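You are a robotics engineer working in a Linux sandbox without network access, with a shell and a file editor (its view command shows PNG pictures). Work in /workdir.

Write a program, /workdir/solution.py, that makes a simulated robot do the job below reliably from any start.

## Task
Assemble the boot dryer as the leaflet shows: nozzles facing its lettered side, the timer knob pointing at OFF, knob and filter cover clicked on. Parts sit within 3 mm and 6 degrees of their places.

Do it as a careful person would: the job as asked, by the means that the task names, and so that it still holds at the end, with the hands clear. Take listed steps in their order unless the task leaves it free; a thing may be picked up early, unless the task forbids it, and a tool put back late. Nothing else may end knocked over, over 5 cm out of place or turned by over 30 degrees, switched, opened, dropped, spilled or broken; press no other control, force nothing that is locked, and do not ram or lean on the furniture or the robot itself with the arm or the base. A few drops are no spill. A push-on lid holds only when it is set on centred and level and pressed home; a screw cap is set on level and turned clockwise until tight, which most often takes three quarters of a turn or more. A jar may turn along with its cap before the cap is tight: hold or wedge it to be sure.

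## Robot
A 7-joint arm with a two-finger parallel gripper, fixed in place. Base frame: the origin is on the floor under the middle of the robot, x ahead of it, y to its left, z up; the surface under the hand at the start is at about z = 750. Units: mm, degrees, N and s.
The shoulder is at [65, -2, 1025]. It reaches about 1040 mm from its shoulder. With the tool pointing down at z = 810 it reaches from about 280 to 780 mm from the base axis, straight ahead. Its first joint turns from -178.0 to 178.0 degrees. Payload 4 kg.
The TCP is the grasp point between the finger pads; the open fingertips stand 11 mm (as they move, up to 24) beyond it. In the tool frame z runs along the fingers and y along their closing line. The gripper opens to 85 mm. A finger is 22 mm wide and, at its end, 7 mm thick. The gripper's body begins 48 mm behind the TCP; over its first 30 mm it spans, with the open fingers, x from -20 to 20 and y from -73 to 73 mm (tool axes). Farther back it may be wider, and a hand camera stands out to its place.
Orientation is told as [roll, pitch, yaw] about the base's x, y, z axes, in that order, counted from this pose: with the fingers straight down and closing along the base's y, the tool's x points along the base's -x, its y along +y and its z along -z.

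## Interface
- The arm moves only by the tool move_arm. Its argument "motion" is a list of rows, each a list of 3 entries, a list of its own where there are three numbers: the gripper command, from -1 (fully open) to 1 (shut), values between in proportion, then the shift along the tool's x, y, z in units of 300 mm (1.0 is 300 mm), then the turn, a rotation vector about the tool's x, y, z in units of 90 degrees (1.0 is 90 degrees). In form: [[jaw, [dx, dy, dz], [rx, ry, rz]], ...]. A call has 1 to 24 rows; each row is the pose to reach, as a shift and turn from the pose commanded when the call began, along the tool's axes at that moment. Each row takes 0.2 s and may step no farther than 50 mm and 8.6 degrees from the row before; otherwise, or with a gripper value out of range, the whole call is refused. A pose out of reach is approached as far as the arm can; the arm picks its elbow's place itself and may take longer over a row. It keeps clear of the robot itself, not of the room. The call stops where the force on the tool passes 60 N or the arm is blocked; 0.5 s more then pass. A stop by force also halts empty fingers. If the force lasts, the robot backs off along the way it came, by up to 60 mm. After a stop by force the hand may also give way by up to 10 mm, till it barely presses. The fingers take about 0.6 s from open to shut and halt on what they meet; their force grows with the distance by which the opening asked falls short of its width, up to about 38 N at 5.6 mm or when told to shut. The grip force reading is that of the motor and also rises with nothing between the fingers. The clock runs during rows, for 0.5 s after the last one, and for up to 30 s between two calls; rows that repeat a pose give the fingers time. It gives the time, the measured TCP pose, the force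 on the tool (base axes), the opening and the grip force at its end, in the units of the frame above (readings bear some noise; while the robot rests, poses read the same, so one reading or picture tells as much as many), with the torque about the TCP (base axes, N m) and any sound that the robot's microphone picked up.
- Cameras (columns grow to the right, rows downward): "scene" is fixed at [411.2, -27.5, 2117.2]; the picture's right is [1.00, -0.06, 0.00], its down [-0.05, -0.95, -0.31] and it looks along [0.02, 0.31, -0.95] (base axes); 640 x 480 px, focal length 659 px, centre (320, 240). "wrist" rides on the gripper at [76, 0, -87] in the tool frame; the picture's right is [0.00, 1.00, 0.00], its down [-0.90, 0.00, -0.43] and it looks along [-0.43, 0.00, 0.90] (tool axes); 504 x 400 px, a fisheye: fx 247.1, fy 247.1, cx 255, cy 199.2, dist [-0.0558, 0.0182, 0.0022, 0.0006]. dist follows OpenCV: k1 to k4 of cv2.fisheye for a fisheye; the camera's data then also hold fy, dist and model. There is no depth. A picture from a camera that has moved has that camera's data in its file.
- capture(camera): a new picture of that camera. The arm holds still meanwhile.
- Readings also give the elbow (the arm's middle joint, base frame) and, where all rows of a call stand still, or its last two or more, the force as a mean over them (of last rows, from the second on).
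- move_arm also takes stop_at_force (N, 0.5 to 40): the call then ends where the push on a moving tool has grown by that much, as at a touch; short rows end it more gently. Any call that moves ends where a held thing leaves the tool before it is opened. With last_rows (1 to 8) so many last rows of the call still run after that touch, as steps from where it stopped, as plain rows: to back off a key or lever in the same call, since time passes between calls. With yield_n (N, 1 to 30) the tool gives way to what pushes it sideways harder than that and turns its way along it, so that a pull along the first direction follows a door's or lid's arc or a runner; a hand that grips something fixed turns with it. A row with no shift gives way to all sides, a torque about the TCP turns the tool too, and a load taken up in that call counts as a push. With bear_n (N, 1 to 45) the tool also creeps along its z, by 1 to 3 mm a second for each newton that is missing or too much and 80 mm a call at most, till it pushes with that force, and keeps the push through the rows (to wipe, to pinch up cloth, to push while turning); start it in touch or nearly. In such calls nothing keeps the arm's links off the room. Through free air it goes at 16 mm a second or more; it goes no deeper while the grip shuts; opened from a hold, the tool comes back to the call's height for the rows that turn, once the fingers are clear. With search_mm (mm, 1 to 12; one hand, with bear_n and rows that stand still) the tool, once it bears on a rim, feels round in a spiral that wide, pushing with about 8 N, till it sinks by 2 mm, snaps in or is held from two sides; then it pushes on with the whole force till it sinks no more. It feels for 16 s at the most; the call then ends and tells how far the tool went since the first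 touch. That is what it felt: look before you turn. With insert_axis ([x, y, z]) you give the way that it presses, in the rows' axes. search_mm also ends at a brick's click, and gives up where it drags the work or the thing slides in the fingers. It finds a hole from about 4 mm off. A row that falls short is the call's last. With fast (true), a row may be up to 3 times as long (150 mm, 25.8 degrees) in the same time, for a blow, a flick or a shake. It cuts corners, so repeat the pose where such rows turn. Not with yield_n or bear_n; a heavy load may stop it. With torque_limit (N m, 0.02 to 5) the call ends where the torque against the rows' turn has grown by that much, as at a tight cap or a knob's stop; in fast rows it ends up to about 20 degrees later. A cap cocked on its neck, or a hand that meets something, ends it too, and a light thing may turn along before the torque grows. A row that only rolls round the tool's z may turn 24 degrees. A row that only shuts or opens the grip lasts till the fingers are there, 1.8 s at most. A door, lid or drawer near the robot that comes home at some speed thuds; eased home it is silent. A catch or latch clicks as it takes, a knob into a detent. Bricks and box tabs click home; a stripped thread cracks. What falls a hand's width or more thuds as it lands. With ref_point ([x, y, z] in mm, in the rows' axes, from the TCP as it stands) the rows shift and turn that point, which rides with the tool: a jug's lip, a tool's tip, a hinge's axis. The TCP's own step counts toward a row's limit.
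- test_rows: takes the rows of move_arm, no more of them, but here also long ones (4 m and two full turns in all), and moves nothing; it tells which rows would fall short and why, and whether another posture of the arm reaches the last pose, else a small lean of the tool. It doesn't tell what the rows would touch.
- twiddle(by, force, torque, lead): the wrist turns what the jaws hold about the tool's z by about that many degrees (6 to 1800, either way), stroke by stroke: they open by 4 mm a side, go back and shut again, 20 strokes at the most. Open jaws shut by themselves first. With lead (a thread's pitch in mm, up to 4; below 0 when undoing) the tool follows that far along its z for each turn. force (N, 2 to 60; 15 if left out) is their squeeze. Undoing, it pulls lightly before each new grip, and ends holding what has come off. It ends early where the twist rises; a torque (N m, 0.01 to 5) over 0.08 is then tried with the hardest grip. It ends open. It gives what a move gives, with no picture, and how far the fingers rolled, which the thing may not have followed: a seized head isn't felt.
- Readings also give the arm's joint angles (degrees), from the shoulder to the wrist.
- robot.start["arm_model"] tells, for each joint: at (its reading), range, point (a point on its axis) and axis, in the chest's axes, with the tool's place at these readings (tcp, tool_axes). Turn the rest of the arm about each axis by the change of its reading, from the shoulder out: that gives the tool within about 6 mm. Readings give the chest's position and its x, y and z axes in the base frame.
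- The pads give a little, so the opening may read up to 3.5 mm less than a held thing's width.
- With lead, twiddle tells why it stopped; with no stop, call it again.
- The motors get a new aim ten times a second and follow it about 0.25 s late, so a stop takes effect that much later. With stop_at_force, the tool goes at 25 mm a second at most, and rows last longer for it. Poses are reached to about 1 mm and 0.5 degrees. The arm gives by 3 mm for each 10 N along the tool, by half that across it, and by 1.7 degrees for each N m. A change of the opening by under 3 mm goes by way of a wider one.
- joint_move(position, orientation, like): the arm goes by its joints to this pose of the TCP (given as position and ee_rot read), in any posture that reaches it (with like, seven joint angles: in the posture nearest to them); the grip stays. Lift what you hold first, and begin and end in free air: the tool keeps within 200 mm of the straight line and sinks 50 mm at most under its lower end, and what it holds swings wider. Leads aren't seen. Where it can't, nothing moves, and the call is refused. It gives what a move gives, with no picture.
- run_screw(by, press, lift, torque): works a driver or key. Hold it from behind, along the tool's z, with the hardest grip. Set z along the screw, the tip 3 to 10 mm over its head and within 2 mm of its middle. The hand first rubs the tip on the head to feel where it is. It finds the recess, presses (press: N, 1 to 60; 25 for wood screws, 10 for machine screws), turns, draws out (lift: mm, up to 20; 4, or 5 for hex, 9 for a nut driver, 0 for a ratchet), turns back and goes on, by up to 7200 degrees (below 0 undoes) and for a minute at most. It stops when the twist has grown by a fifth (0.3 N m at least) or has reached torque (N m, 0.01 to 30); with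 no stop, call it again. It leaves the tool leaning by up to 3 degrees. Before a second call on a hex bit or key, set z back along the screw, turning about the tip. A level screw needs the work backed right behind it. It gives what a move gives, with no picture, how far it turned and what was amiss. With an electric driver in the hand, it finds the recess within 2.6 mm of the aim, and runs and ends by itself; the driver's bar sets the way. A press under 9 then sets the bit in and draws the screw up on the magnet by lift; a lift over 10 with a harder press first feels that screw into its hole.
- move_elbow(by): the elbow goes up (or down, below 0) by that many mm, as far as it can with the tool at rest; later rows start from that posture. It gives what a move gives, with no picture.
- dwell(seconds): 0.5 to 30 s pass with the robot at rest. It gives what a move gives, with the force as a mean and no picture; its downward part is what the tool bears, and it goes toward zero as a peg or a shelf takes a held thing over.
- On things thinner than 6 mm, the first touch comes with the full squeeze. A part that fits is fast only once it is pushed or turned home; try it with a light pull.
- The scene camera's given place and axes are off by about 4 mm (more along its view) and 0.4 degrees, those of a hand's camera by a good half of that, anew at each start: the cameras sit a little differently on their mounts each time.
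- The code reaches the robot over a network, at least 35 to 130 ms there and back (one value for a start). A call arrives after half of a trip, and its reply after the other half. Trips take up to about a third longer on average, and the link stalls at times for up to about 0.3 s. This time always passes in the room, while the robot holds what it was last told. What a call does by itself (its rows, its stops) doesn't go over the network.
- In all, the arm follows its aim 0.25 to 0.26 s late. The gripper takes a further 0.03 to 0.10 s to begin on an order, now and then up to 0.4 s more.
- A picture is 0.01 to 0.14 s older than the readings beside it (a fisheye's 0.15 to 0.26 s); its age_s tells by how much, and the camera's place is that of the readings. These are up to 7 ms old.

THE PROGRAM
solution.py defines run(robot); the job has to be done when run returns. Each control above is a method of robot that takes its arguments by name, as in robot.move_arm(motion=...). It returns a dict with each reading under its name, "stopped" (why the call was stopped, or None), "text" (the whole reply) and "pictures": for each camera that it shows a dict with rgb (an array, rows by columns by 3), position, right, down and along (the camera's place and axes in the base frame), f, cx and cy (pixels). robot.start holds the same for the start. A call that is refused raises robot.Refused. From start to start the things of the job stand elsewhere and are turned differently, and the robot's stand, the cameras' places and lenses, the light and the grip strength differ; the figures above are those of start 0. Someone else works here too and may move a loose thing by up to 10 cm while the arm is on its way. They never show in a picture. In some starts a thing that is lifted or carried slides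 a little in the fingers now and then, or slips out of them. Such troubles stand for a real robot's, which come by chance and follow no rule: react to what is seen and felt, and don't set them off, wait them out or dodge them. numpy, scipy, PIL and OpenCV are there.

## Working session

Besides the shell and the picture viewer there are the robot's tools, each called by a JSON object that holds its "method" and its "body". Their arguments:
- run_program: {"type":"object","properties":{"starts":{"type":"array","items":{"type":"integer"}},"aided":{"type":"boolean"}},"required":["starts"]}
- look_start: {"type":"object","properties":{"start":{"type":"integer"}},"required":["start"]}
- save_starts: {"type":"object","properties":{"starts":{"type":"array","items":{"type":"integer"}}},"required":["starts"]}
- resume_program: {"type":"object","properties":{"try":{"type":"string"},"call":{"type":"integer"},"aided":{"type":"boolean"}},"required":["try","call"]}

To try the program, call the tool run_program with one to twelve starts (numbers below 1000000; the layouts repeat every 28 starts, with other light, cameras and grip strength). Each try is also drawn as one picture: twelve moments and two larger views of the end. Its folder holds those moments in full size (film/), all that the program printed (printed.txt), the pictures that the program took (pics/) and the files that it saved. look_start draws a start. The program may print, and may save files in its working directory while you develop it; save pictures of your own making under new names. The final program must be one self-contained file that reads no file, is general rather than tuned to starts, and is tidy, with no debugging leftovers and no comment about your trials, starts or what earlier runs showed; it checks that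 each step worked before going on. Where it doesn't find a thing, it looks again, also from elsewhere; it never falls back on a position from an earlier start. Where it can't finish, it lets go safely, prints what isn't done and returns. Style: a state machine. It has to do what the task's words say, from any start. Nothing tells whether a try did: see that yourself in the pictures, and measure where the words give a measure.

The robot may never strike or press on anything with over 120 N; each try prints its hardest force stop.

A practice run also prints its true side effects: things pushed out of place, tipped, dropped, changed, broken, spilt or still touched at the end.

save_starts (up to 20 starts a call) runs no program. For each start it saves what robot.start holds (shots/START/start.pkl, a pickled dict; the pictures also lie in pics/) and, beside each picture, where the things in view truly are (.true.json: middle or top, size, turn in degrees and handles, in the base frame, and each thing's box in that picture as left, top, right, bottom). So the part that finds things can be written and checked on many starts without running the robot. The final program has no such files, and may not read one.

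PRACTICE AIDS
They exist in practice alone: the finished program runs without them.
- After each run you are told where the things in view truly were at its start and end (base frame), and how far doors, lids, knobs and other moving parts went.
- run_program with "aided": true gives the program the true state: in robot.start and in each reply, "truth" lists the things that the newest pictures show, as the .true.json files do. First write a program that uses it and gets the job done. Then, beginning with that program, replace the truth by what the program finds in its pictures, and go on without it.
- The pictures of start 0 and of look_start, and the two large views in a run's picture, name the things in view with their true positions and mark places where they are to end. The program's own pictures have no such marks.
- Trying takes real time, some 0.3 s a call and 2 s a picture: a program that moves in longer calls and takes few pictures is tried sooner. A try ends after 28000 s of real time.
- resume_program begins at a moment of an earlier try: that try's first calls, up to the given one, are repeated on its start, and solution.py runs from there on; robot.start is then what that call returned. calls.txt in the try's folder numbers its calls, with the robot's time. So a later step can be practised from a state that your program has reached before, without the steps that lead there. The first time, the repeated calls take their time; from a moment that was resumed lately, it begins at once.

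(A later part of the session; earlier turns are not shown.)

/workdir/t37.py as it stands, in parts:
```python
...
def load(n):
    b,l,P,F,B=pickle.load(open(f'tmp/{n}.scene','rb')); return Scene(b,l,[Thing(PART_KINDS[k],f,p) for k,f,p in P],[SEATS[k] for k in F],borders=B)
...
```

{"method": "run_program", "body": {"starts": [28,33,34,29,31,36,38,39], "aided": true}}

```text
start 28: the program ran to its end; ended at 854 s after 402 calls; force stops 0; side effects: none; picture: runs/024_start28/film.png
truly, at the start (base frame, mm): boot dryer base middle [438.0, 453.0, 787.0], turned 128.0 degrees; grey air tube middle [251.0, 680.0, 798.0], turned 147.0 degrees; orange nozzle middle [159.0, 488.0, 792.0], turned -135.0 degrees; grey air tube middle [721.0, 313.0, 798.0], turned -25.0 degrees; orange nozzle middle [516.0, 101.0, 792.0], turned 133.0 degrees; grey air tube middle [260.0, 517.0, 798.0], turned -61.0 degrees; teal extension tube middle [104.0, 455.0, 783.0], turned -38.0 degrees; orange nozzle middle [199.0, 619.0, 792.0], turned -129.0 degrees; grey air tube middle [619.0, 363.0, 798.0], turned -145.0 degrees; teal extension tube middle [317.0, 317.0, 783.0], turned 34.0 degrees; orange nozzle middle [545.0, 180.0, 792.0], turned -146.0 degrees; black odour filter middle [286.0, 412.0, 767.0], turned -24.0 degrees; blue filter cover middle [421.0, 186.0, 762.0], turned -1.0 degrees; red timer knob middle [236.0, 317.0, 759.0], turned -126.0 degrees
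truly, at the end (base frame, mm): boot dryer base middle [438.0, 453.0, 787.0], turned 128.0 degrees; grey air tube middle [355.0, 489.0, 852.0], turned 128.0 degrees; orange nozzle middle [529.0, 422.0, 926.0], turned 129.0 degrees; grey air tube middle [454.0, 363.0, 852.0], turned -15.0 degrees; orange nozzle middle [462.0, 369.0, 976.0], turned 127.0 degrees; grey air tube middle [422.0, 542.0, 852.0], turned -82.0 degrees; teal extension tube middle [454.0, 363.0, 917.0], turned -60.0 degrees; orange nozzle middle [430.0, 548.0, 926.0], turned 129.0 degrees; grey air tube middle [521.0, 416.0, 852.0], turned -137.0 degrees; teal extension tube middle [354.0, 488.0, 917.0], turned 38.0 degrees; orange nozzle middle [361.0, 494.0, 976.0], turned 128.0 degrees; blue filter cover middle [410.0, 430.0, 828.0], turned 22.0 degrees; red timer knob middle [469.0, 477.0, 812.0], turned 128.0 degrees
filled 13 clock 853.6 cpu 145 MB 512

start 33: the program ran to its end; ended at 2321 s after 1042 calls; force stops 0; side effects: air nozzle on the floor; picture: runs/024_start33/film.png
truly, at the start (base frame, mm): boot dryer base middle [432.0, 488.0, 787.0], turned -49.0 degrees; grey air tube middle [328.0, 634.0, 798.0], turned -63.0 degrees; orange nozzle middle [147.0, 414.0, 792.0], turned 21.0 degrees; grey air tube middle [598.0, 293.0, 798.0], turned -143.0 degrees; orange nozzle middle [473.0, 129.0, 792.0], turned 38.0 degrees; grey air tube middle [84.0, 536.0, 798.0], turned 114.0 degrees; teal extension tube middle [197.0, 346.0, 783.0], turned 56.0 degrees; orange nozzle middle [157.0, 578.0, 792.0], turned -165.0 degrees; grey air tube middle [545.0, 97.0, 798.0], turned -124.0 degrees; teal extension tube middle [499.0, 234.0, 783.0], turned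 -88.0 degrees; orange nozzle middle [602.0, 204.0, 792.0], turned 141.0 degrees; black odour filter middle [332.0, 343.0, 767.0], turned -32.0 degrees; blue filter cover middle [271.0, 293.0, 762.0], turned -21.0 degrees; red timer knob middle [350.0, 267.0, 759.0], turned -128.0 degrees
truly, at the end (base frame, mm): boot dryer base middle [432.0, 488.0, 787.0], turned -49.0 degrees; grey air tube middle [413.0, 577.0, 852.0], turned -68.0 degrees; grey air tube middle [517.0, 455.0, 852.0], turned -148.0 degrees; orange nozzle middle [444.0, 394.0, 926.0], turned -49.0 degrees; grey air tube middle [348.0, 521.0, 852.0], turned 79.0 degrees; teal extension tube middle [413.0, 577.0, 917.0], turned 16.0 degrees; orange nozzle middle [340.0, 515.0, 926.0], turned -48.0 degrees; grey air tube middle [452.0, 400.0, 852.0], turned -99.0 degrees; teal extension tube middle [517.0, 455.0, 917.0], turned -78.0 degrees; orange nozzle middle [405.0, 570.0, 976.0], turned -51.0 degrees; blue filter cover middle [460.0, 512.0, 828.0], turned 20.0 degrees; red timer knob middle [402.0, 462.0, 812.0], turned -50.0 degrees
filled 12 clock 2321.0 cpu 347 MB 436

start 34: the program ran to its end; ended at 1226 s after 592 calls; force stops 0; side effects: none; picture: runs/024_start34/film.png
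truly, at the start (base frame, mm): boot dryer base middle [364.0, 488.0, 787.0], turned -47.0 degrees; grey air tube middle [123.0, 766.0, 798.0], turned -31.0 degrees; orange nozzle middle [152.0, 475.0, 792.0], turned -81.0 degrees; grey air tube middle [594.0, 344.0, 798.0], turned 48.0 degrees; orange nozzle middle [418.0, 208.0, 792.0], turned 37.0 degrees; grey air tube middle [390.0, 639.0, 798.0], turned 90.0 degrees; teal extension tube middle [126.0, 665.0, 783.0], turned 83.0 degrees; orange nozzle middle [225.0, 677.0, 792.0], turned 97.0 degrees; grey air tube middle [552.0, 475.0, 798.0], turned -131.0 degrees; teal extension tube middle [451.0, 318.0, 783.0], turned -138.0 degrees; orange nozzle middle [532.0, 210.0, 792.0], turned 130.0 degrees; black odour filter middle [188.0, 573.0, 767.0], turned -68.0 degrees; blue filter cover middle [260.0, 319.0, 762.0], turned -179.0 degrees; red timer knob middle [242.0, 428.0, 759.0], turned -68.0 degrees
truly, at the end (base frame, mm): boot dryer base middle [364.0, 488.0, 787.0], turned -47.0 degrees; grey air tube middle [388.0, 401.0, 852.0], turned -63.0 degrees; orange nozzle middle [443.0, 454.0, 976.0], turned -49.0 degrees; grey air tube middle [278.0, 518.0, 852.0], turned 164.0 degrees; orange nozzle middle [380.0, 394.0, 926.0], turned -47.0 degrees; grey air tube middle [341.0, 576.0, 852.0], turned 88.0 degrees; teal extension tube middle [342.0, 577.0, 917.0], turned -21.0 degrees; orange nozzle middle [271.0, 511.0, 926.0], turned -47.0 degrees; grey air tube middle [451.0, 460.0, 852.0], turned -132.0 degrees; teal extension tube middle [451.0, 460.0, 917.0], turned -47.0 degrees; orange nozzle middle [334.0, 571.0, 976.0], turned -48.0 degrees; blue filter cover middle [391.0, 513.0, 828.0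], turned 152.0 degrees; red timer knob middle [335.0, 461.0, 812.0], turned -46.0 degrees
filled 13 clock 1225.7 cpu 204 MB 488

start 29: the program ran to its end; ended at 935 s after 459 calls; force stops 0; side effects: none; picture: runs/024_start29/film.png
truly, at the start (base frame, mm): boot dryer base middle [354.0, 497.0, 787.0], turned 4.0 degrees; grey air tube middle [121.0, 526.0, 798.0], turned 2.0 degrees; orange nozzle middle [164.0, 429.0, 792.0], turned -40.0 degrees; grey air tube middle [557.0, 606.0, 798.0], turned 93.0 degrees; orange nozzle middle [497.0, 327.0, 792.0], turned -28.0 degrees; grey air tube middle [70.0, 381.0, 798.0], turned -1.0 degrees; teal extension tube middle [-14.0, 623.0, 783.0], turned -142.0 degrees; orange nozzle middle [57.0, 452.0, 792.0], turned 107.0 degrees; grey air tube middle [588.0, 464.0, 798.0], turned -134.0 degrees; teal extension tube middle [629.0, 336.0, 783.0], turned 17.0 degrees; orange nozzle middle [621.0, 563.0, 792.0], turned 171.0 degrees; black odour filter middle [247.0, 351.0, 767.0], turned 10.0 degrees; blue filter cover middle [416.0, 338.0, 762.0], turned -171.0 degrees; red timer knob middle [313.0, 321.0, 759.0], turned -63.0 degrees; black brush middle [-105.0, 410.0, 766.0], turned -23.0 degrees; blue spacer middle [-135.0, 525.0, 759.0], turned -23.0 degrees
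truly, at the end (base frame, mm): boot dryer base middle [354.0, 497.0, 787.0], turned 4.0 degrees; grey air tube middle [437.0, 459.0, 852.0], turned -39.0 degrees; orange nozzle middle [277.0, 438.0, 926.0], turned 2.0 degrees; grey air tube middle [277.0, 449.0, 852.0], turned 142.0 degrees; orange nozzle middle [438.0, 449.0, 926.0], turned 3.0 degrees; grey air tube middle [272.0, 534.0, 852.0], turned -32.0 degrees; teal extension tube middle [272.0, 534.0, 917.0], turned 177.0 degrees; orange nozzle middle [432.0, 534.0, 976.0], turned 4.0 degrees; grey air tube middle [431.0, 545.0, 852.0], turned -130.0 degrees; teal extension tube middle [431.0, 545.0, 917.0], turned 35.0 degrees; orange nozzle middle [273.0, 524.0, 976.0], turned 4.0 degrees; blue filter cover middle [352.0, 533.0, 828.0], turned -61.0 degrees; red timer knob middle [357.0, 457.0, 812.0], turned 4.0 degrees
filled 13 clock 934.9 cpu 176 MB 485

start 31: the program ran to its end; ended at 1173 s after 542 calls; force stops 0; side effects: none; picture: runs/024_start31/film.png
truly, at the start (base frame, mm): boot dryer base middle [287.0, 516.0, 787.0], turned -46.0 degrees; grey air tube middle [221.0, 782.0, 798.0], turned -65.0 degrees; orange nozzle middle [43.0, 592.0, 792.0], turned -164.0 degrees; grey air tube middle [502.0, 438.0, 798.0], turned -16.0 degrees; orange nozzle middle [423.0, 382.0, 792.0], turned 175.0 degrees; grey air tube middle [202.0, 660.0, 798.0], turned 151.0 degrees; teal extension tube middle [348.0, 649.0, 783.0], turned -96.0 degrees; orange nozzle middle [141.0, 692.0, 792.0], turned -32.0 degrees; grey air tube middle [546.0, 361.0, 798.0], turned 2.0 degrees; teal extension tube middle [35.0, 493.0, 783.0], turned -44.0 degrees; orange nozzle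 middle [363.0, 199.0, 792.0], turned -12.0 degrees; black odour filter middle [111.0, 555.0, 767.0], turned -45.0 degrees; blue filter cover middle [270.0, 333.0, 762.0], turned 139.0 degrees; red timer knob middle [135.0, 469.0, 759.0], turned 16.0 degrees; black brush middle [-67.0, 788.0, 766.0], turned -68.0 degrees
truly, at the end (base frame, mm): boot dryer base middle [287.0, 516.0, 787.0], turned -46.0 degrees; grey air tube middle [312.0, 428.0, 852.0], turned -76.0 degrees; orange nozzle middle [252.0, 593.0, 982.0], turned -47.0 degrees; grey air tube middle [374.0, 488.0, 852.0], turned -33.0 degrees; orange nozzle middle [306.0, 420.0, 926.0], turned -45.0 degrees; grey air tube middle [263.0, 603.0, 852.0], turned 104.0 degrees; teal extension tube middle [263.0, 603.0, 917.0], turned 29.0 degrees; orange nozzle middle [194.0, 536.0, 926.0], turned -46.0 degrees; grey air tube middle [201.0, 543.0, 852.0], turned 50.0 degrees; teal extension tube middle [373.0, 487.0, 917.0], turned 145.0 degrees; orange nozzle middle [366.0, 481.0, 976.0], turned -45.0 degrees; blue filter cover middle [313.0, 541.0, 828.0], turned 153.0 degrees; red timer knob middle [258.0, 488.0, 812.0], turned -46.0 degrees
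filled 13 clock 1172.9 cpu 197 MB 508

start 36: the program ran to its end; ended at 688 s after 338 calls; force stops 0; side effects: none; picture: runs/024_start36/film.png
truly, at the start (base frame, mm): boot dryer base middle [309.0, 533.0, 787.0], turned -48.0 degrees; grey air tube middle [102.0, 441.0, 798.0], turned 113.0 degrees; orange nozzle middle [55.0, 591.0, 792.0], turned 20.0 degrees; grey air tube middle [426.0, 582.0, 798.0], turned 48.0 degrees; orange nozzle middle [339.0, 295.0, 792.0], turned 128.0 degrees; grey air tube middle [150.0, 613.0, 798.0], turned 115.0 degrees; teal extension tube middle [51.0, 486.0, 783.0], turned 129.0 degrees; orange nozzle middle [132.0, 707.0, 792.0], turned -102.0 degrees; grey air tube middle [457.0, 365.0, 798.0], turned 176.0 degrees; teal extension tube middle [610.0, 409.0, 783.0], turned -29.0 degrees; orange nozzle middle [436.0, 254.0, 792.0], turned 160.0 degrees; black odour filter middle [181.0, 468.0, 767.0], turned -61.0 degrees; blue filter cover middle [231.0, 355.0, 762.0], turned -80.0 degrees; red timer knob middle [150.0, 391.0, 759.0], turned -141.0 degrees
truly, at the end (base frame, mm): boot dryer base middle [309.0, 533.0, 787.0], turned -48.0 degrees; grey air tube middle [223.0, 563.0, 852.0], turned 80.0 degrees; orange nozzle middle [215.0, 556.0, 926.0], turned -47.0 degrees; grey air tube middle [395.0, 503.0, 852.0], turned 45.0 degrees; orange nozzle middle [323.0, 439.0, 926.0], turned -47.0 degrees; grey air tube middle [286.0, 621.0, 852.0], turned 113.0 degrees; teal extension tube middle [286.0, 621.0, 917.0], turned 156.0 degrees; orange nozzle middle [278.0, 615.0, 976.0], turned -49.0 degrees; grey air tube middle [330.0, 445.0, 852.0], turned -171.0 degrees; teal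 extension tube middle [394.0, 503.0, 917.0], turned -2.0 degrees; orange nozzle middle [387.0, 497.0, 976.0], turned -47.0 degrees; blue filter cover middle [335.0, 557.0, 828.0], turned -129.0 degrees; red timer knob middle [279.0, 506.0, 812.0], turned -47.0 degrees
filled 13 clock 687.6 cpu 86 MB 498

start 38: the program ran to its end; ended at 1169 s after 531 calls; force stops 0; side effects: none; picture: runs/024_start38/film.png
truly, at the start (base frame, mm): boot dryer base middle [521.0, 508.0, 787.0], turned -51.0 degrees; grey air tube middle [232.0, 615.0, 798.0], turned 87.0 degrees; orange nozzle middle [223.0, 500.0, 792.0], turned 178.0 degrees; grey air tube middle [686.0, 418.0, 798.0], turned 113.0 degrees; orange nozzle middle [489.0, 256.0, 792.0], turned 32.0 degrees; grey air tube middle [388.0, 698.0, 798.0], turned 77.0 degrees; teal extension tube middle [302.0, 645.0, 783.0], turned 84.0 degrees; orange nozzle middle [261.0, 788.0, 792.0], turned 130.0 degrees; grey air tube middle [454.0, 352.0, 798.0], turned -33.0 degrees; teal extension tube middle [368.0, 441.0, 783.0], turned -65.0 degrees; orange nozzle middle [672.0, 308.0, 792.0], turned 139.0 degrees; black odour filter middle [293.0, 541.0, 767.0], turned -21.0 degrees; blue filter cover middle [387.0, 310.0, 762.0], turned 73.0 degrees; red timer knob middle [297.0, 375.0, 759.0], turned -58.0 degrees
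truly, at the end (base frame, mm): boot dryer base middle [521.0, 508.0, 787.0], turned -51.0 degrees; grey air tube middle [437.0, 542.0, 852.0], turned 83.0 degrees; orange nozzle middle [496.0, 590.0, 976.0], turned -50.0 degrees; grey air tube middle [604.0, 473.0, 852.0], turned 122.0 degrees; orange nozzle middle [429.0, 536.0, 926.0], turned -51.0 degrees; grey air tube middle [539.0, 418.0, 852.0], turned 97.0 degrees; teal extension tube middle [605.0, 473.0, 917.0], turned 148.0 degrees; orange nozzle middle [597.0, 467.0, 976.0], turned -50.0 degrees; grey air tube middle [503.0, 597.0, 852.0], turned -23.0 degrees; teal extension tube middle [504.0, 597.0, 917.0], turned -127.0 degrees; orange nozzle middle [531.0, 412.0, 926.0], turned -51.0 degrees; blue filter cover middle [548.0, 530.0, 828.0], turned 83.0 degrees; red timer knob middle [490.0, 482.0, 812.0], turned -51.0 degrees
filled 13 clock 1168.5 cpu 229 MB 395

start 39: the program ran to its end; ended at 2893 s after 1100 calls; force stops 0; side effects: air nozzle is still touched; picture: runs/024_start39/film.png
truly, at the start (base frame, mm): boot dryer base middle [372.0, 441.0, 787.0], turned -45.0 degrees; grey air tube middle [203.0, 695.0, 798.0], turned -94.0 degrees; orange nozzle middle [78.0, 490.0, 792.0], turned 59.0 degrees; grey air tube middle [546.0, 281.0, 798.0], turned -19.0 degrees; orange nozzle middle [396.0, 155.0, 792.0], turned -13.0 degrees; grey air tube middle [352.0, 658.0, 798.0], turned 82.0 degrees; teal extension tube middle [298.0, 706.0, 783.0], turned 158.0 degrees; orange nozzle middle [143.0, 576.0, 792.0], turned 16.0 degrees; grey air tube middle [422.0, 585.0, 798.0], turned -124.0 degrees; teal extension tube middle [655.0, 293.0, 783.0],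 turned 133.0 degrees; orange nozzle middle [527.0, 185.0, 792.0], turned 165.0 degrees; black odour filter middle [181.0, 402.0, 767.0], turned -81.0 degrees; blue filter cover middle [306.0, 283.0, 762.0], turned -46.0 degrees; red timer knob middle [259.0, 369.0, 759.0], turned 111.0 degrees
truly, at the end (base frame, mm): boot dryer base middle [372.0, 441.0, 787.0], turned -45.0 degrees; grey air tube middle [398.0, 354.0, 852.0], turned -123.0 degrees; orange nozzle middle [338.0, 521.0, 1016.0], turned -42.0 degrees; grey air tube middle [458.0, 415.0, 852.0], turned -3.0 degrees; orange nozzle middle [277.0, 460.0, 926.0], turned -45.0 degrees; grey air tube middle [284.0, 467.0, 852.0], turned 66.0 degrees; teal extension tube middle [344.0, 528.0, 917.0], turned -128.0 degrees; orange nozzle middle [391.0, 347.0, 926.0], turned -47.0 degrees; grey air tube middle [345.0, 527.0, 852.0], turned -124.0 degrees; teal extension tube middle [459.0, 414.0, 917.0], turned -151.0 degrees; orange nozzle middle [527.0, 185.0, 792.0], turned 165.0 degrees; blue filter cover middle [397.0, 466.0, 828.0], turned -48.0 degrees; red timer knob middle [343.0, 412.0, 812.0], turned -45.0 degrees; leaflet middle [557.0, 698.0, 883.0], turned -40.0 degrees
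          ~~~~~~~~~^^^^^^^^^^^^^^^^^^^^^^^^^^^^^^^^^
  File "solution.py", line 1253, in send
    self.reading = self.robot.move_arm(motion=rows, **options)
                   ~~~~~~~~~~~~~~~~~~~^^^^^^^^^^^^^^^^^^^^^^^^
  File "solution.py", line 2570, in call
    if len(s.log)>1100: raise RuntimeError('call limit')
                        ^^^^^^^^^^^^^^^^^^^^^^^^^^^^^^^^
RuntimeError: call limit

filled 11 clock 2892.7 cpu 1288 MB 521
```

```bash
cd /workdir && cat det2.sh; cat runs/024_start31/details.txt | cut -c1-190 | tail -60
```

```text
#!/bin/bash
# det2.sh run 'starts' lines [skip]
for s in $2; do echo "== $s"; grep -v -E "^   plan .* tilt 0 -> \(|touch.* \[.* -?[0-3]\.[0-9 ]?\]$|survey ->|review ->|is assembled|^   lens .*True parts 13|(lower|press)  s[0-9]+ .*(snap|touch)|b8 .*sank|carry .*Fz|move_elbow|-> (CHOOSE|APPROACH) [0-9]{1,2}s|set down on the way|give_up ->|^Not done" runs/$1_start$s/details.txt | sed 's/out of reach, approached as far as the arm can/OOR/; s/Setback: /! /; s/^ *//; s/yaw - //' | cut -c1-130 | uniq | tail -n +${4:-1} | head -${3:-25}; done
   plan timer knob [ -72 -142    9] tilt 0 -> (0, -40) cost 1.4 lean 0/0 open 56.0 #101
      #114 lower  s4 Fz1 stop 10: touch [-0.   0.7  8.9]
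      #116 press  s12 Fz10 heard: snap [ 0.2  0.3 -1.6]
   plan air tube [-162   40   48] tilt 0 -> (-80, 43) cost 0.3 lean 0/0 open 62.0 #121
   plan air tube [205 101  48] tilt 0 -> (80, 43) cost 0.5 lean 0/0 open 62.0 #138
   plan air tube [290  79  48] tilt 0 -> (-80, -43) cost 1.3 lean 0/0 open 62.0 #153
   plan air tube [-238  137   48] tilt 0 -> (80, -43) cost 2.1 lean 20/20 open 62.0 #172
   plan extension tube [-54 137  33] tilt 0 -> (-80, 43) cost 1.4 lean 10/10 open 62.0 #190
      #197 carry  Fz-1 heard: thud 
   FORCED DROP extension tube over [-59. 118. 182.] #198
! The extension tube slipped out of the fingers.
      sight extension tube [-59 119] 4 0.49 err [0.6 0.7 1.3] yaw - tilt 90.0/90 #213
      study extension tube [-187   44] 4 0.59 err [0.3 0.6 1.3] yaw - tilt 90.0/90 #226
      found extension tube [-187   44   19]  err [0.3 0.6 1.3] yaw - tilt 90.0/90
    search -> CHOOSE 14s cpu #226
   plan nozzle [-228   17   42] tilt 0 -> [ -87 -142] t0 cost 25.9 lean 0/0 open 64.0 #226
    choose -> APPROACH 36s cpu #226
      measure [-3.5 -1.1 -0.6] [ 0.8 -3.2  0.2] err [-0.2  1.7  0.2] yaw 1 tilt 3.3/3 #239
! The nozzle has slid in the fingers.
      #244 lower  s5 Fz1 stop 6: touch [0.2 0.3 0.1]
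! The nozzle had to be set down on the way.
   plan extension tube [-187   44   19] tilt 90 -> [124 170] t90 cost 12.6 lean 0/0 open 62.0 #248
! The extension tube had to be set down on the way.
   plan extension tube [156 162  19] tilt 90 -> (-80, 43) cost 6.8 lean 40/50 open 62.0 #267
   plan extension tube [-160 -196   33] tilt 0 -> (80, 43) cost 2.0 lean 0/0 open 62.0 #285
! The nozzle is no longer where it was.
! Things have moved.
      study nozzle [ -47 -164] 4 0.77 err [0.1 1.7 1.2] yaw -1 tilt 71.6/71 #314
      found nozzle [ -47 -164   19] P err [0.1 1.7 1.2] yaw -1 tilt 71.6/71
    search -> CHOOSE 16s cpu #314
   plan nozzle [ -47 -164   19] tilt 72 -> [ 81 163] t0 cost 11.7 lean 25/50 open 64.0 #314
    choose -> APPROACH 15s cpu #314
! The nozzle had to be set down on the way.
   plan extension tube [-160 -196   33] tilt 0 -> (80, 43) cost 2.0 lean 0/0 open 62.0 #333
      #341 carry  Fz1 stop 16: the held thing left the tool 
! The extension tube slipped out of the fingers.
      study extension tube [   6 -149] 4 0.73 err [-0.5  1.4  0.3] yaw - tilt 90.0/90 #369
      found extension tube [   6 -149   19]  err [-0.5  1.4  0.3] yaw - tilt 90.0/90
    search -> CHOOSE 13s cpu #369
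   plan extension tube [   6 -149   19] tilt 90 -> (80, 43) cost 12.8 lean 20/70 open 62.0 #369
   plan nozzle [ 72 161  42] tilt 0 -> (-80, -43) cost 1.0 lean 0/0 open 64.0 #388
   plan nozzle [191   5  42] tilt 0 -> (80, -43) cost 0.6 lean 0/0 open 64.0 #406
      #414 carry  Fz-0 heard: thud 
   FORCED DROP nozzle over [118. -50. 216.] #415
! The nozzle slipped out of the fingers.
      study nozzle [ 213 -149] 4 0.70 err [0.9 0.9 0.6] yaw 20 tilt 90.0/89 #446
      found nozzle [ 213 -149   20]  err [0.9 0.9 0.6] yaw 20 tilt 90.0/89
    search -> CHOOSE 15s cpu #446
   plan nozzle [ 213 -149   20] tilt 90 -> (80, -43) cost 10.6 lean 31/60 open 64.0 #446
   plan nozzle [-225 -122   42] tilt 0 -> (-80, 43) cost 1.3 lean 0/0 open 64.0 #465
      #478 lower  s5 Fz0 stop 14: touch [0.7 0.1 7.3]
      #479 lower  s8 Fz0 stop 8: touch [0.5 0.2 7.3]
      #480 lower  b8 Fz7 went: [-3.5, -3.2, -1.3] [-2.8 -3.4  5.9]
   plan nozzle [ 280 -165   42] tilt 0 -> (80, 43) cost 1.0 lean 0/0 open 64.0 #485
! The nozzle is turned by -3 degrees.
    review -> CHOOSE 2s cpu #516
   plan nozzle [ 80 -52 176] tilt 0 -> (80, -43) cost 0.9 lean 10/10 open 64.0 #516
    turn -> RELEASE 0s cpu #524
! The boot dryer is assembled.
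    review -> WITHDRAW 3s cpu #540
```

```bash
cd /workdir && cat runs/024_start39/details.txt | cut -c1-170 | grep -v "^      #" | tail -130
```

```text
      study timer knob [ 143 -114] 4 0.75 err [ 0.9 -0.7  3.3] yaw 162 tilt 0.7/180 #458
      found timer knob [ 143 -114   12] P err [ 0.9 -0.7  3.3] yaw 162 tilt 179.3/180
    search -> CHOOSE 9s cpu #458
   plan SHOVE timer knob [-19.  19.   0.] cost 18.5 lean 0 #458
    choose -> SHOVE 51s cpu #458
! The timer knob lay where it could not be grasped.
      study timer knob [ 122 -113] 4 0.75 err [ 0.4 -0.   3.2] yaw 162 tilt 0.9/180 #490
      found timer knob [ 122 -113   12] P err [ 0.4 -0.   3.2] yaw 162 tilt 179.1/180
    search -> CHOOSE 10s cpu #490
   plan SHOVE timer knob [-0. 27.  0.] cost 21.1 lean 0 #490
    choose -> SHOVE 46s cpu #490
! The timer knob lay where it could not be grasped.
      study timer knob [108 -97] 4 0.68 err [ 0.9 -0.8  2.8] yaw -127 tilt 1.5/180 #526
      found timer knob [108 -97  12] P err [ 0.9 -0.8  2.8] yaw -127 tilt 178.5/180
    search -> CHOOSE 14s cpu #526
   plan SHOVE timer knob [ 33. -33.   0.] cost 24.0 lean 9 #526
    choose -> SHOVE 44s cpu #526
! The timer knob lay where it could not be grasped.
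      study timer knob [143 -95] 4 0.73 err [ 0.6 -0.6  3.1] yaw -146 tilt 1.5/180 #558
      found timer knob [143 -96  12] P err [ 0.6 -0.6  3.1] yaw -146 tilt 178.5/180
    search -> CHOOSE 11s cpu #558
   plan SHOVE timer knob [27.  0.  0.] cost 22.7 lean 9 #558
    choose -> SHOVE 58s cpu #558
! The timer knob lay where it could not be grasped.
      study timer knob [157 -80] 4 0.73 err [ 1.  -0.6  3.1] yaw -137 tilt 0.7/180 #591
      found timer knob [157 -80  12] P err [ 1.  -0.6  3.1] yaw -137 tilt 179.3/180
    search -> CHOOSE 11s cpu #591
   plan SHOVE timer knob [-19. -19.   0.] cost 22.6 lean 0 #591
    choose -> SHOVE 48s cpu #591
! The timer knob lay where it could not be grasped.
      sight timer knob [ 157 -108] 4 0.60  #611
      study timer knob [ 156 -102] 4 0.72  #624
      found timer knob [ 157 -103   12] P 
    search -> CHOOSE 11s cpu #624
   plan SHOVE timer knob [19. 19.  0.] cost 22.6 lean 0 #624
    choose -> SHOVE 53s cpu #624
! The timer knob lay where it could not be grasped.
      study timer knob [157 -81] 4 0.72 err [0.8 0.  3.5] yaw -146 tilt 0.9/180 #657
      found timer knob [157 -81  12] P err [0.8 0.  3.5] yaw -146 tilt 179.1/180
    search -> CHOOSE 11s cpu #657
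   plan SHOVE timer knob [-19. -19.   0.] cost 26.6 lean 0 #657
    choose -> SHOVE 47s cpu #657
! The timer knob lay where it could not be grasped.
      study timer knob [ 157 -100] 4 0.74 err [ 0.5 -0.8  3.2] yaw 170 tilt 0.5/180 #690
      found timer knob [ 157 -100   12] P err [ 0.5 -0.8  3.2] yaw 170 tilt 179.5/180
    search -> CHOOSE 11s cpu #690
   plan SHOVE timer knob [-19.  19.   0.] cost 22.8 lean 9 #690
    choose -> SHOVE 54s cpu #690
! The timer knob lay where it could not be grasped.
      study timer knob [ 137 -100] 4 0.72 err [ 0.8 -0.1  3.6] yaw -160 tilt 1.9/180 #723
      found timer knob [ 137 -101   13] P err [ 0.8 -0.1  3.6] yaw -160 tilt 178.1/180
    search -> CHOOSE 10s cpu #723
   plan SHOVE timer knob [27.  0.  0.] cost 26.7 lean 9 #723
    choose -> SHOVE 52s cpu #723
! The timer knob lay where it could not be grasped.
      study timer knob [151 -85] 4 0.72 err [ 1.5 -0.7  3.1] yaw -143 tilt 0.8/180 #756
      found timer knob [151 -85  12] P err [ 1.5 -0.7  3.1] yaw -143 tilt 179.2/180
    search -> CHOOSE 11s cpu #756
   plan nozzle [ 218 -184   42] tilt 0 -> [  -3 -139] t0 cost 25.1 lean 0/0 open 64.0 #756
    choose -> APPROACH 51s cpu #756
! The nozzle had to be set down on the way.
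   plan timer knob [151 -85  12] tilt 179 -> [ 197 -155] t90 cost 28.5 lean 39/50 open 56.0 #772
    choose -> APPROACH 45s cpu #772
! The timer knob had to be set down on the way.
   plan timer knob [ 191 -149   16] tilt 90 -> [ 191 -149] t0 cost 15.1 lean 40/50 open 56.0 #790
    choose -> APPROACH 15s cpu #790
! The timer knob had to be set down on the way.
   plan timer knob [ 193 -150    9] tilt 0 -> (0, -40) cost 1.4 lean 0/0 open 56.0 #808
   plan timer knob [ 193 -150    9] tilt 0 -> (0, -40) cost 1.3 lean 0/0 open 56.0 #813
   plan air tube [-66 138  48] tilt 0 -> (-80, 43) cost 0.3 lean 0/0 open 62.0 #830
   plan air tube [236  10  48] tilt 0 -> (80, 43) cost 0.5 lean 0/0 open 62.0 #847
   plan air tube [-167  140   48] tilt 0 -> (-80, -43) cost 0.9 lean 10/10 open 62.0 #864
   FORCED DROP air tube over [-170.   11.  117.] #873
! The air tube slipped out of the fingers.
      found air tube [-176   74   48]  err [ 0.9 -0.2 -0.1] yaw - tilt 0.0/0
    search -> CHOOSE 20s cpu #888
   plan air tube [-176   74   48] tilt 0 -> (-80, -43) cost 0.5 lean 0/0 open 62.0 #888
   plan air tube [-299   62   48] tilt 0 -> (80, -43) cost 1.5 lean 10/10 open 62.0 #907
   plan extension tube [-238  137   33] tilt 0 -> (-80, 43) cost 0.8 lean 10/10 open 62.0 #925
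   FORCED DROP extension tube over [-134.   52.  209.] #934
! The extension tube slipped out of the fingers.
      found extension tube [-150   66   33]  err [ 0.7 -0.5 -0.1] yaw - tilt 0.0/0
    search -> CHOOSE 5s cpu #949
   plan extension tube [-150   66   33] tilt 0 -> (-80, 43) cost 1.4 lean 10/10 open 62.0 #949
   plan extension tube [304  95  33] tilt 0 -> (80, 43) cost 1.1 lean 0/0 open 62.0 #968
   plan nozzle [  -2 -148   42] tilt 0 -> (-80, -43) cost 0.4 lean 0/0 open 64.0 #984
   plan nozzle [-258  -64   42] tilt 0 -> (80, -43) cost 1.1 lean 0/0 open 64.0 #1001
! The nozzle is no longer where it was.
! Things have moved.
      study nozzle [-326  -64] 4 0.70 err [1.  0.1 0.5] yaw 20 tilt 90.0/89 #1030
      found nozzle [-326  -64   20]  err [1.  0.1 0.5] yaw 20 tilt 90.0/89
    search -> CHOOSE 13s cpu #1030
   plan nozzle [-326  -64   20] tilt 90 -> (80, -43) cost 10.8 lean 30/60 open 64.0 #1030
   plan nozzle [-243 -170   42] tilt 0 -> (-80, 43) cost 0.9 lean 0/0 open 64.0 #1047
   FORCED DROP nozzle over [-148.    2.  243.] #1055
! The nozzle slipped out of the fingers.
      study nozzle [-249  -65] 4 0.72 err [1.3 0.5 0.5] yaw -20 tilt 90.0/89 #1083
      found nozzle [-249  -66   20]  err [1.3 0.5 0.5] yaw -20 tilt 90.0/89
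    search -> CHOOSE 11s cpu #1083
   plan nozzle [-249  -66   20] tilt 90 -> (-80, 43) cost 10.2 lean 31/60 open 64.0 #1083
      measure [0. 0. 0.] [0. 0. 0.] err [ 2.   0.1 -0.7] yaw -2 tilt 0.3/1 #1099
! Traceback (most recent call last):
  File "solution.py", line 2634, in run
    try: job.run()
         ~~~~~~~^^
  File "solution.py", line 1978, in run
    state = getattr(self, state.name.lower())()
  File "solution.py", line 2603, in g
    rec.state=name; known=list(job.scene.loose); t=_time.process_time(); r=f(); dt=_time.process_time()-t; m=job.move
                                                                           ~^^
  File "solution.py", line 2433, in measure
    self.travel(move.hover)
    ~~~~~~~~~~~^^^^^^^^^^^^
  File "solution.py", line 2653, in maybe
    if rec.state!='carry' or not job.move.seat or job.setbacks>0 or rng.random()>P_DROP: return travel(goal)
                                                                                                ~~~~~~^^^^^^
  File "solution.py", line 2012, in travel
    return arm.follow([goal], step)
           ~~~~~~~~~~^^^^^^^^^^^^^^
  File "solution.py", line 1269, in follow
    if not self.send(rows + rows[-1:] * 2, **options):
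           ~~~~~~~~~^^^^^^^^^^^^^^^^^^^^^^^^^^^^^^^^^
  File "solution.py", line 1253, in send
    self.reading = self.robot.move_arm(motion=rows, **options)
                   ~~~~~~~~~~~~~~~~~~~^^^^^^^^^^^^^^^^^^^^^^^^
  File "solution.py", line 2570, in call
    if len(s.log)>1100: raise RuntimeError('call limit')
                        ^^^^^^^^^^^^^^^^^^^^^^^^^^^^^^^^
RuntimeError: call limit
```

```bash
cd /workdir && cat show2.py && python - <<'E'
import pickle,numpy as np
L=pickle.load(open('runs/024_start31/log.pkl','rb'))
for i in list(range(465,486))+list(range(500,541)):
    n,kw,r,c=L[i]
    if n=='capture':
        T=[(t['centre'],t.get('yaw'),t.get('tilt')) for t in r.get('truth') or [] if t['name']=='orange nozzle' and t['centre'][2]>960 or t['name']=='orange nozzle' and i<480]
        print(i,c['state'],'CAP',T)
    elif i<486: print(i,c['state'],n,np.round(r['position'],1),r['ee_rot'],r['wrist_force'],r['wrist_torque'],r['width'])
E
```

```text
# python show2.py run:idx[:raw] ... -> crops of several runs
from show import *
ims=[]
for a in sys.argv[1:]:
    if ':' not in a: continue
    run,i,*o=a.split(':'); L=load_log(run); i=int(i)
    while L[i][0]!='capture': i-=1
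    v=view_of(L,i); c=L[i][3]; sc=scene_at(L,i); m=c['move']; B=[]
    if 'raw' not in o:
        B=[b for b in sc.bodies() if not(c['holding'] and np.array_equal(b[1],m['frame']))]
        if c['holding']: B.append((PART_KINDS[m['kind']].shape,v.tool@m['grip']))
    im=draw(v,B,B); im=cv2.resize(im,None,fx=.7,fy=.7,interpolation=cv2.INTER_AREA) if 'full' in sys.argv else im[170:720,290:730]
    cv2.putText(im,f"{run[4:]} {i} {c['state']}",(5,20),0,.6,(0,255,255),2); ims.append(im)
mont(ims,'/workdir/v/a.png',min(len(ims),2 if 'full' in sys.argv else 4),.85 if 'full' not in sys.argv else 1)
465 approach move_arm [ 46.2 585.5 952.3] [0.0, -0.2, -73.9] [-0.3, -0.1, -0.7] [-0.01, 0.01, -0.01] 64.2
466 approach move_arm [ 46.  585.3 874.7] [0.0, -0.1, -74.4] [-0.4, 0.6, -0.6] [0.0, 0.04, -0.01] 64.2
467 approach CAP [([43.0, 592.0, 792.0], -164.0, 0), ([305.0, 422.0, 926.0], -49.0, 0), ([194.0, 536.0, 926.0], -46.0, 0), ([364.0, 198.0, 792.0], -12.0, 0)]
468 grasp move_arm [ 42.  583.9 806.2] [-0.1, 0.1, -74.1] [1.3, -0.3, -0.4] [0.02, -0.02, 0.01] 64.2
469 grasp CAP [([43.0, 592.0, 792.0], -164.0, 0), ([305.0, 422.0, 926.0], -49.0, 0), ([194.0, 536.0, 926.0], -46.0, 0), ([364.0, 198.0, 792.0], -12.0, 0)]
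470 grasp move_arm [ 45.2 585.5 804.2] [-0.1, 0.1, -74.1] [0.1, 0.2, -0.8] [0.0, 0.01, 0.01] 64.2
471 grasp move_arm [ 45.2 585.5 804.5] [-0.1, 0.1, -74.1] [0.2, 0.6, 0.3] [0.0, -0.03, -0.04] 41.1
472 grasp CAP [([44.0, 592.0, 792.0], -164.0, 0), ([305.0, 422.0, 926.0], -49.0, 0), ([194.0, 536.0, 926.0], -46.0, 0), ([364.0, 198.0, 792.0], -12.0, 0)]
473 carry move_arm [ 260.5  601.2 1028.3] [-0.1, 0.1, 44.3] [0.0, 1.0, -0.1] [0.0, 0.02, 0.01] 41.1
474 carry move_arm [ 260.7  601.4 1026.1] [-0.1, 0.1, 44.2] [0.1, 0.0, -0.6] [0.01, -0.01, 0.01] 41.1
475 align CAP [([256.0, 597.0, 1013.0], -46.0, 0), ([305.0, 422.0, 926.0], -49.0, 0), ([194.0, 536.0, 926.0], -46.0, 0), ([364.0, 198.0, 792.0], -12.0, 0)]
476 lower move_arm [ 260.   600.2 1010.4] [-0.1, 0.1, 43.7] [0.4, 0.2, 0.5] [0.02, 0.0, 0.02] 41.1
477 lower move_arm [ 261.6  601.4 1011.1] [-0.1, 0.1, 43.7] [-0.8, -0.1, 0.0] [0.0, -0.03, 0.02] 41.1
478 lower move_arm [262.  601.6 996. ] [-0.1, 0.0, 43.7] [0.3, 0.3, 0.1] [0.0, -0.01, 0.01] 41.1
479 lower move_arm [261.8 601.7 996. ] [0.1, 0.0, 43.8] [0.6, -0.3, 0.2] [0.04, -0.03, -0.03] 41.1
480 lower move_arm [258.5 598.1 994.6] [0.0, -0.3, 43.2] [-1.3, -0.8, 7.3] [-0.09, 0.09, -0.06] 41.1
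481 release move_arm [258.8 597.9 994.7] [-0.1, -0.3, 43.2] [-1.2, 0.3, 5.0] [-0.04, 0.05, 0.07] 41.1
482 release move_arm [259.  597.9 994.7] [-0.2, -0.2, 43.2] [-0.7, -1.0, 0.6] [-0.04, 0.0, 0.0] 51.9
483 release move_arm [ 258.8  597.6 1051.7] [-0.2, -0.2, 43.2] [0.4, 0.0, 0.5] [-0.02, -0.02, 0.0] 51.9
484 inspect CAP [([251.0, 593.0, 982.0], -47.0, 9)]
485 approach move_arm [362.7 207.5 901.8] [0.0, -0.2, -102.5] [-0.2, -0.7, -0.7] [0.01, 0.01, 0.02] 64.1
503 inspect CAP [([251.0, 593.0, 982.0], -47.0, 9), ([366.0, 481.0, 976.0], -45.0, 0)]
506 review CAP [([251.0, 593.0, 982.0], -47.0, 9), ([366.0, 481.0, 976.0], -45.0, 0)]
509 review CAP [([251.0, 593.0, 982.0], -47.0, 9), ([366.0, 481.0, 976.0], -45.0, 0)]
512 review CAP [([251.0, 593.0, 982.0], -47.0, 9), ([366.0, 481.0, 976.0], -45.0, 0)]
515 review CAP [([251.0, 593.0, 982.0], -47.0, 9), ([366.0, 481.0, 976.0], -45.0, 0)]
518 approach CAP [([251.0, 593.0, 982.0], -47.0, 9), ([366.0, 481.0, 976.0], -45.0, 0)]
520 grasp CAP [([251.0, 593.0, 982.0], -47.0, 9), ([366.0, 481.0, 976.0], -45.0, 0)]
522 grasp CAP [([251.0, 593.0, 982.0], -47.0, 9), ([366.0, 481.0, 976.0], -45.0, 0)]
527 inspect CAP [([252.0, 593.0, 982.0], -47.0, 8), ([366.0, 481.0, 976.0], -45.0, 0)]
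530 review CAP [([252.0, 593.0, 982.0], -47.0, 8), ([366.0, 481.0, 976.0], -45.0, 0)]
533 review CAP [([252.0, 593.0, 982.0], -47.0, 8), ([366.0, 481.0, 976.0], -45.0, 0)]
536 review CAP [([252.0, 593.0, 982.0], -47.0, 8), ([366.0, 481.0, 976.0], -45.0, 0)]
539 review CAP [([252.0, 593.0, 982.0], -47.0, 8), ([366.0, 481.0, 976.0], -45.0, 0)]
```

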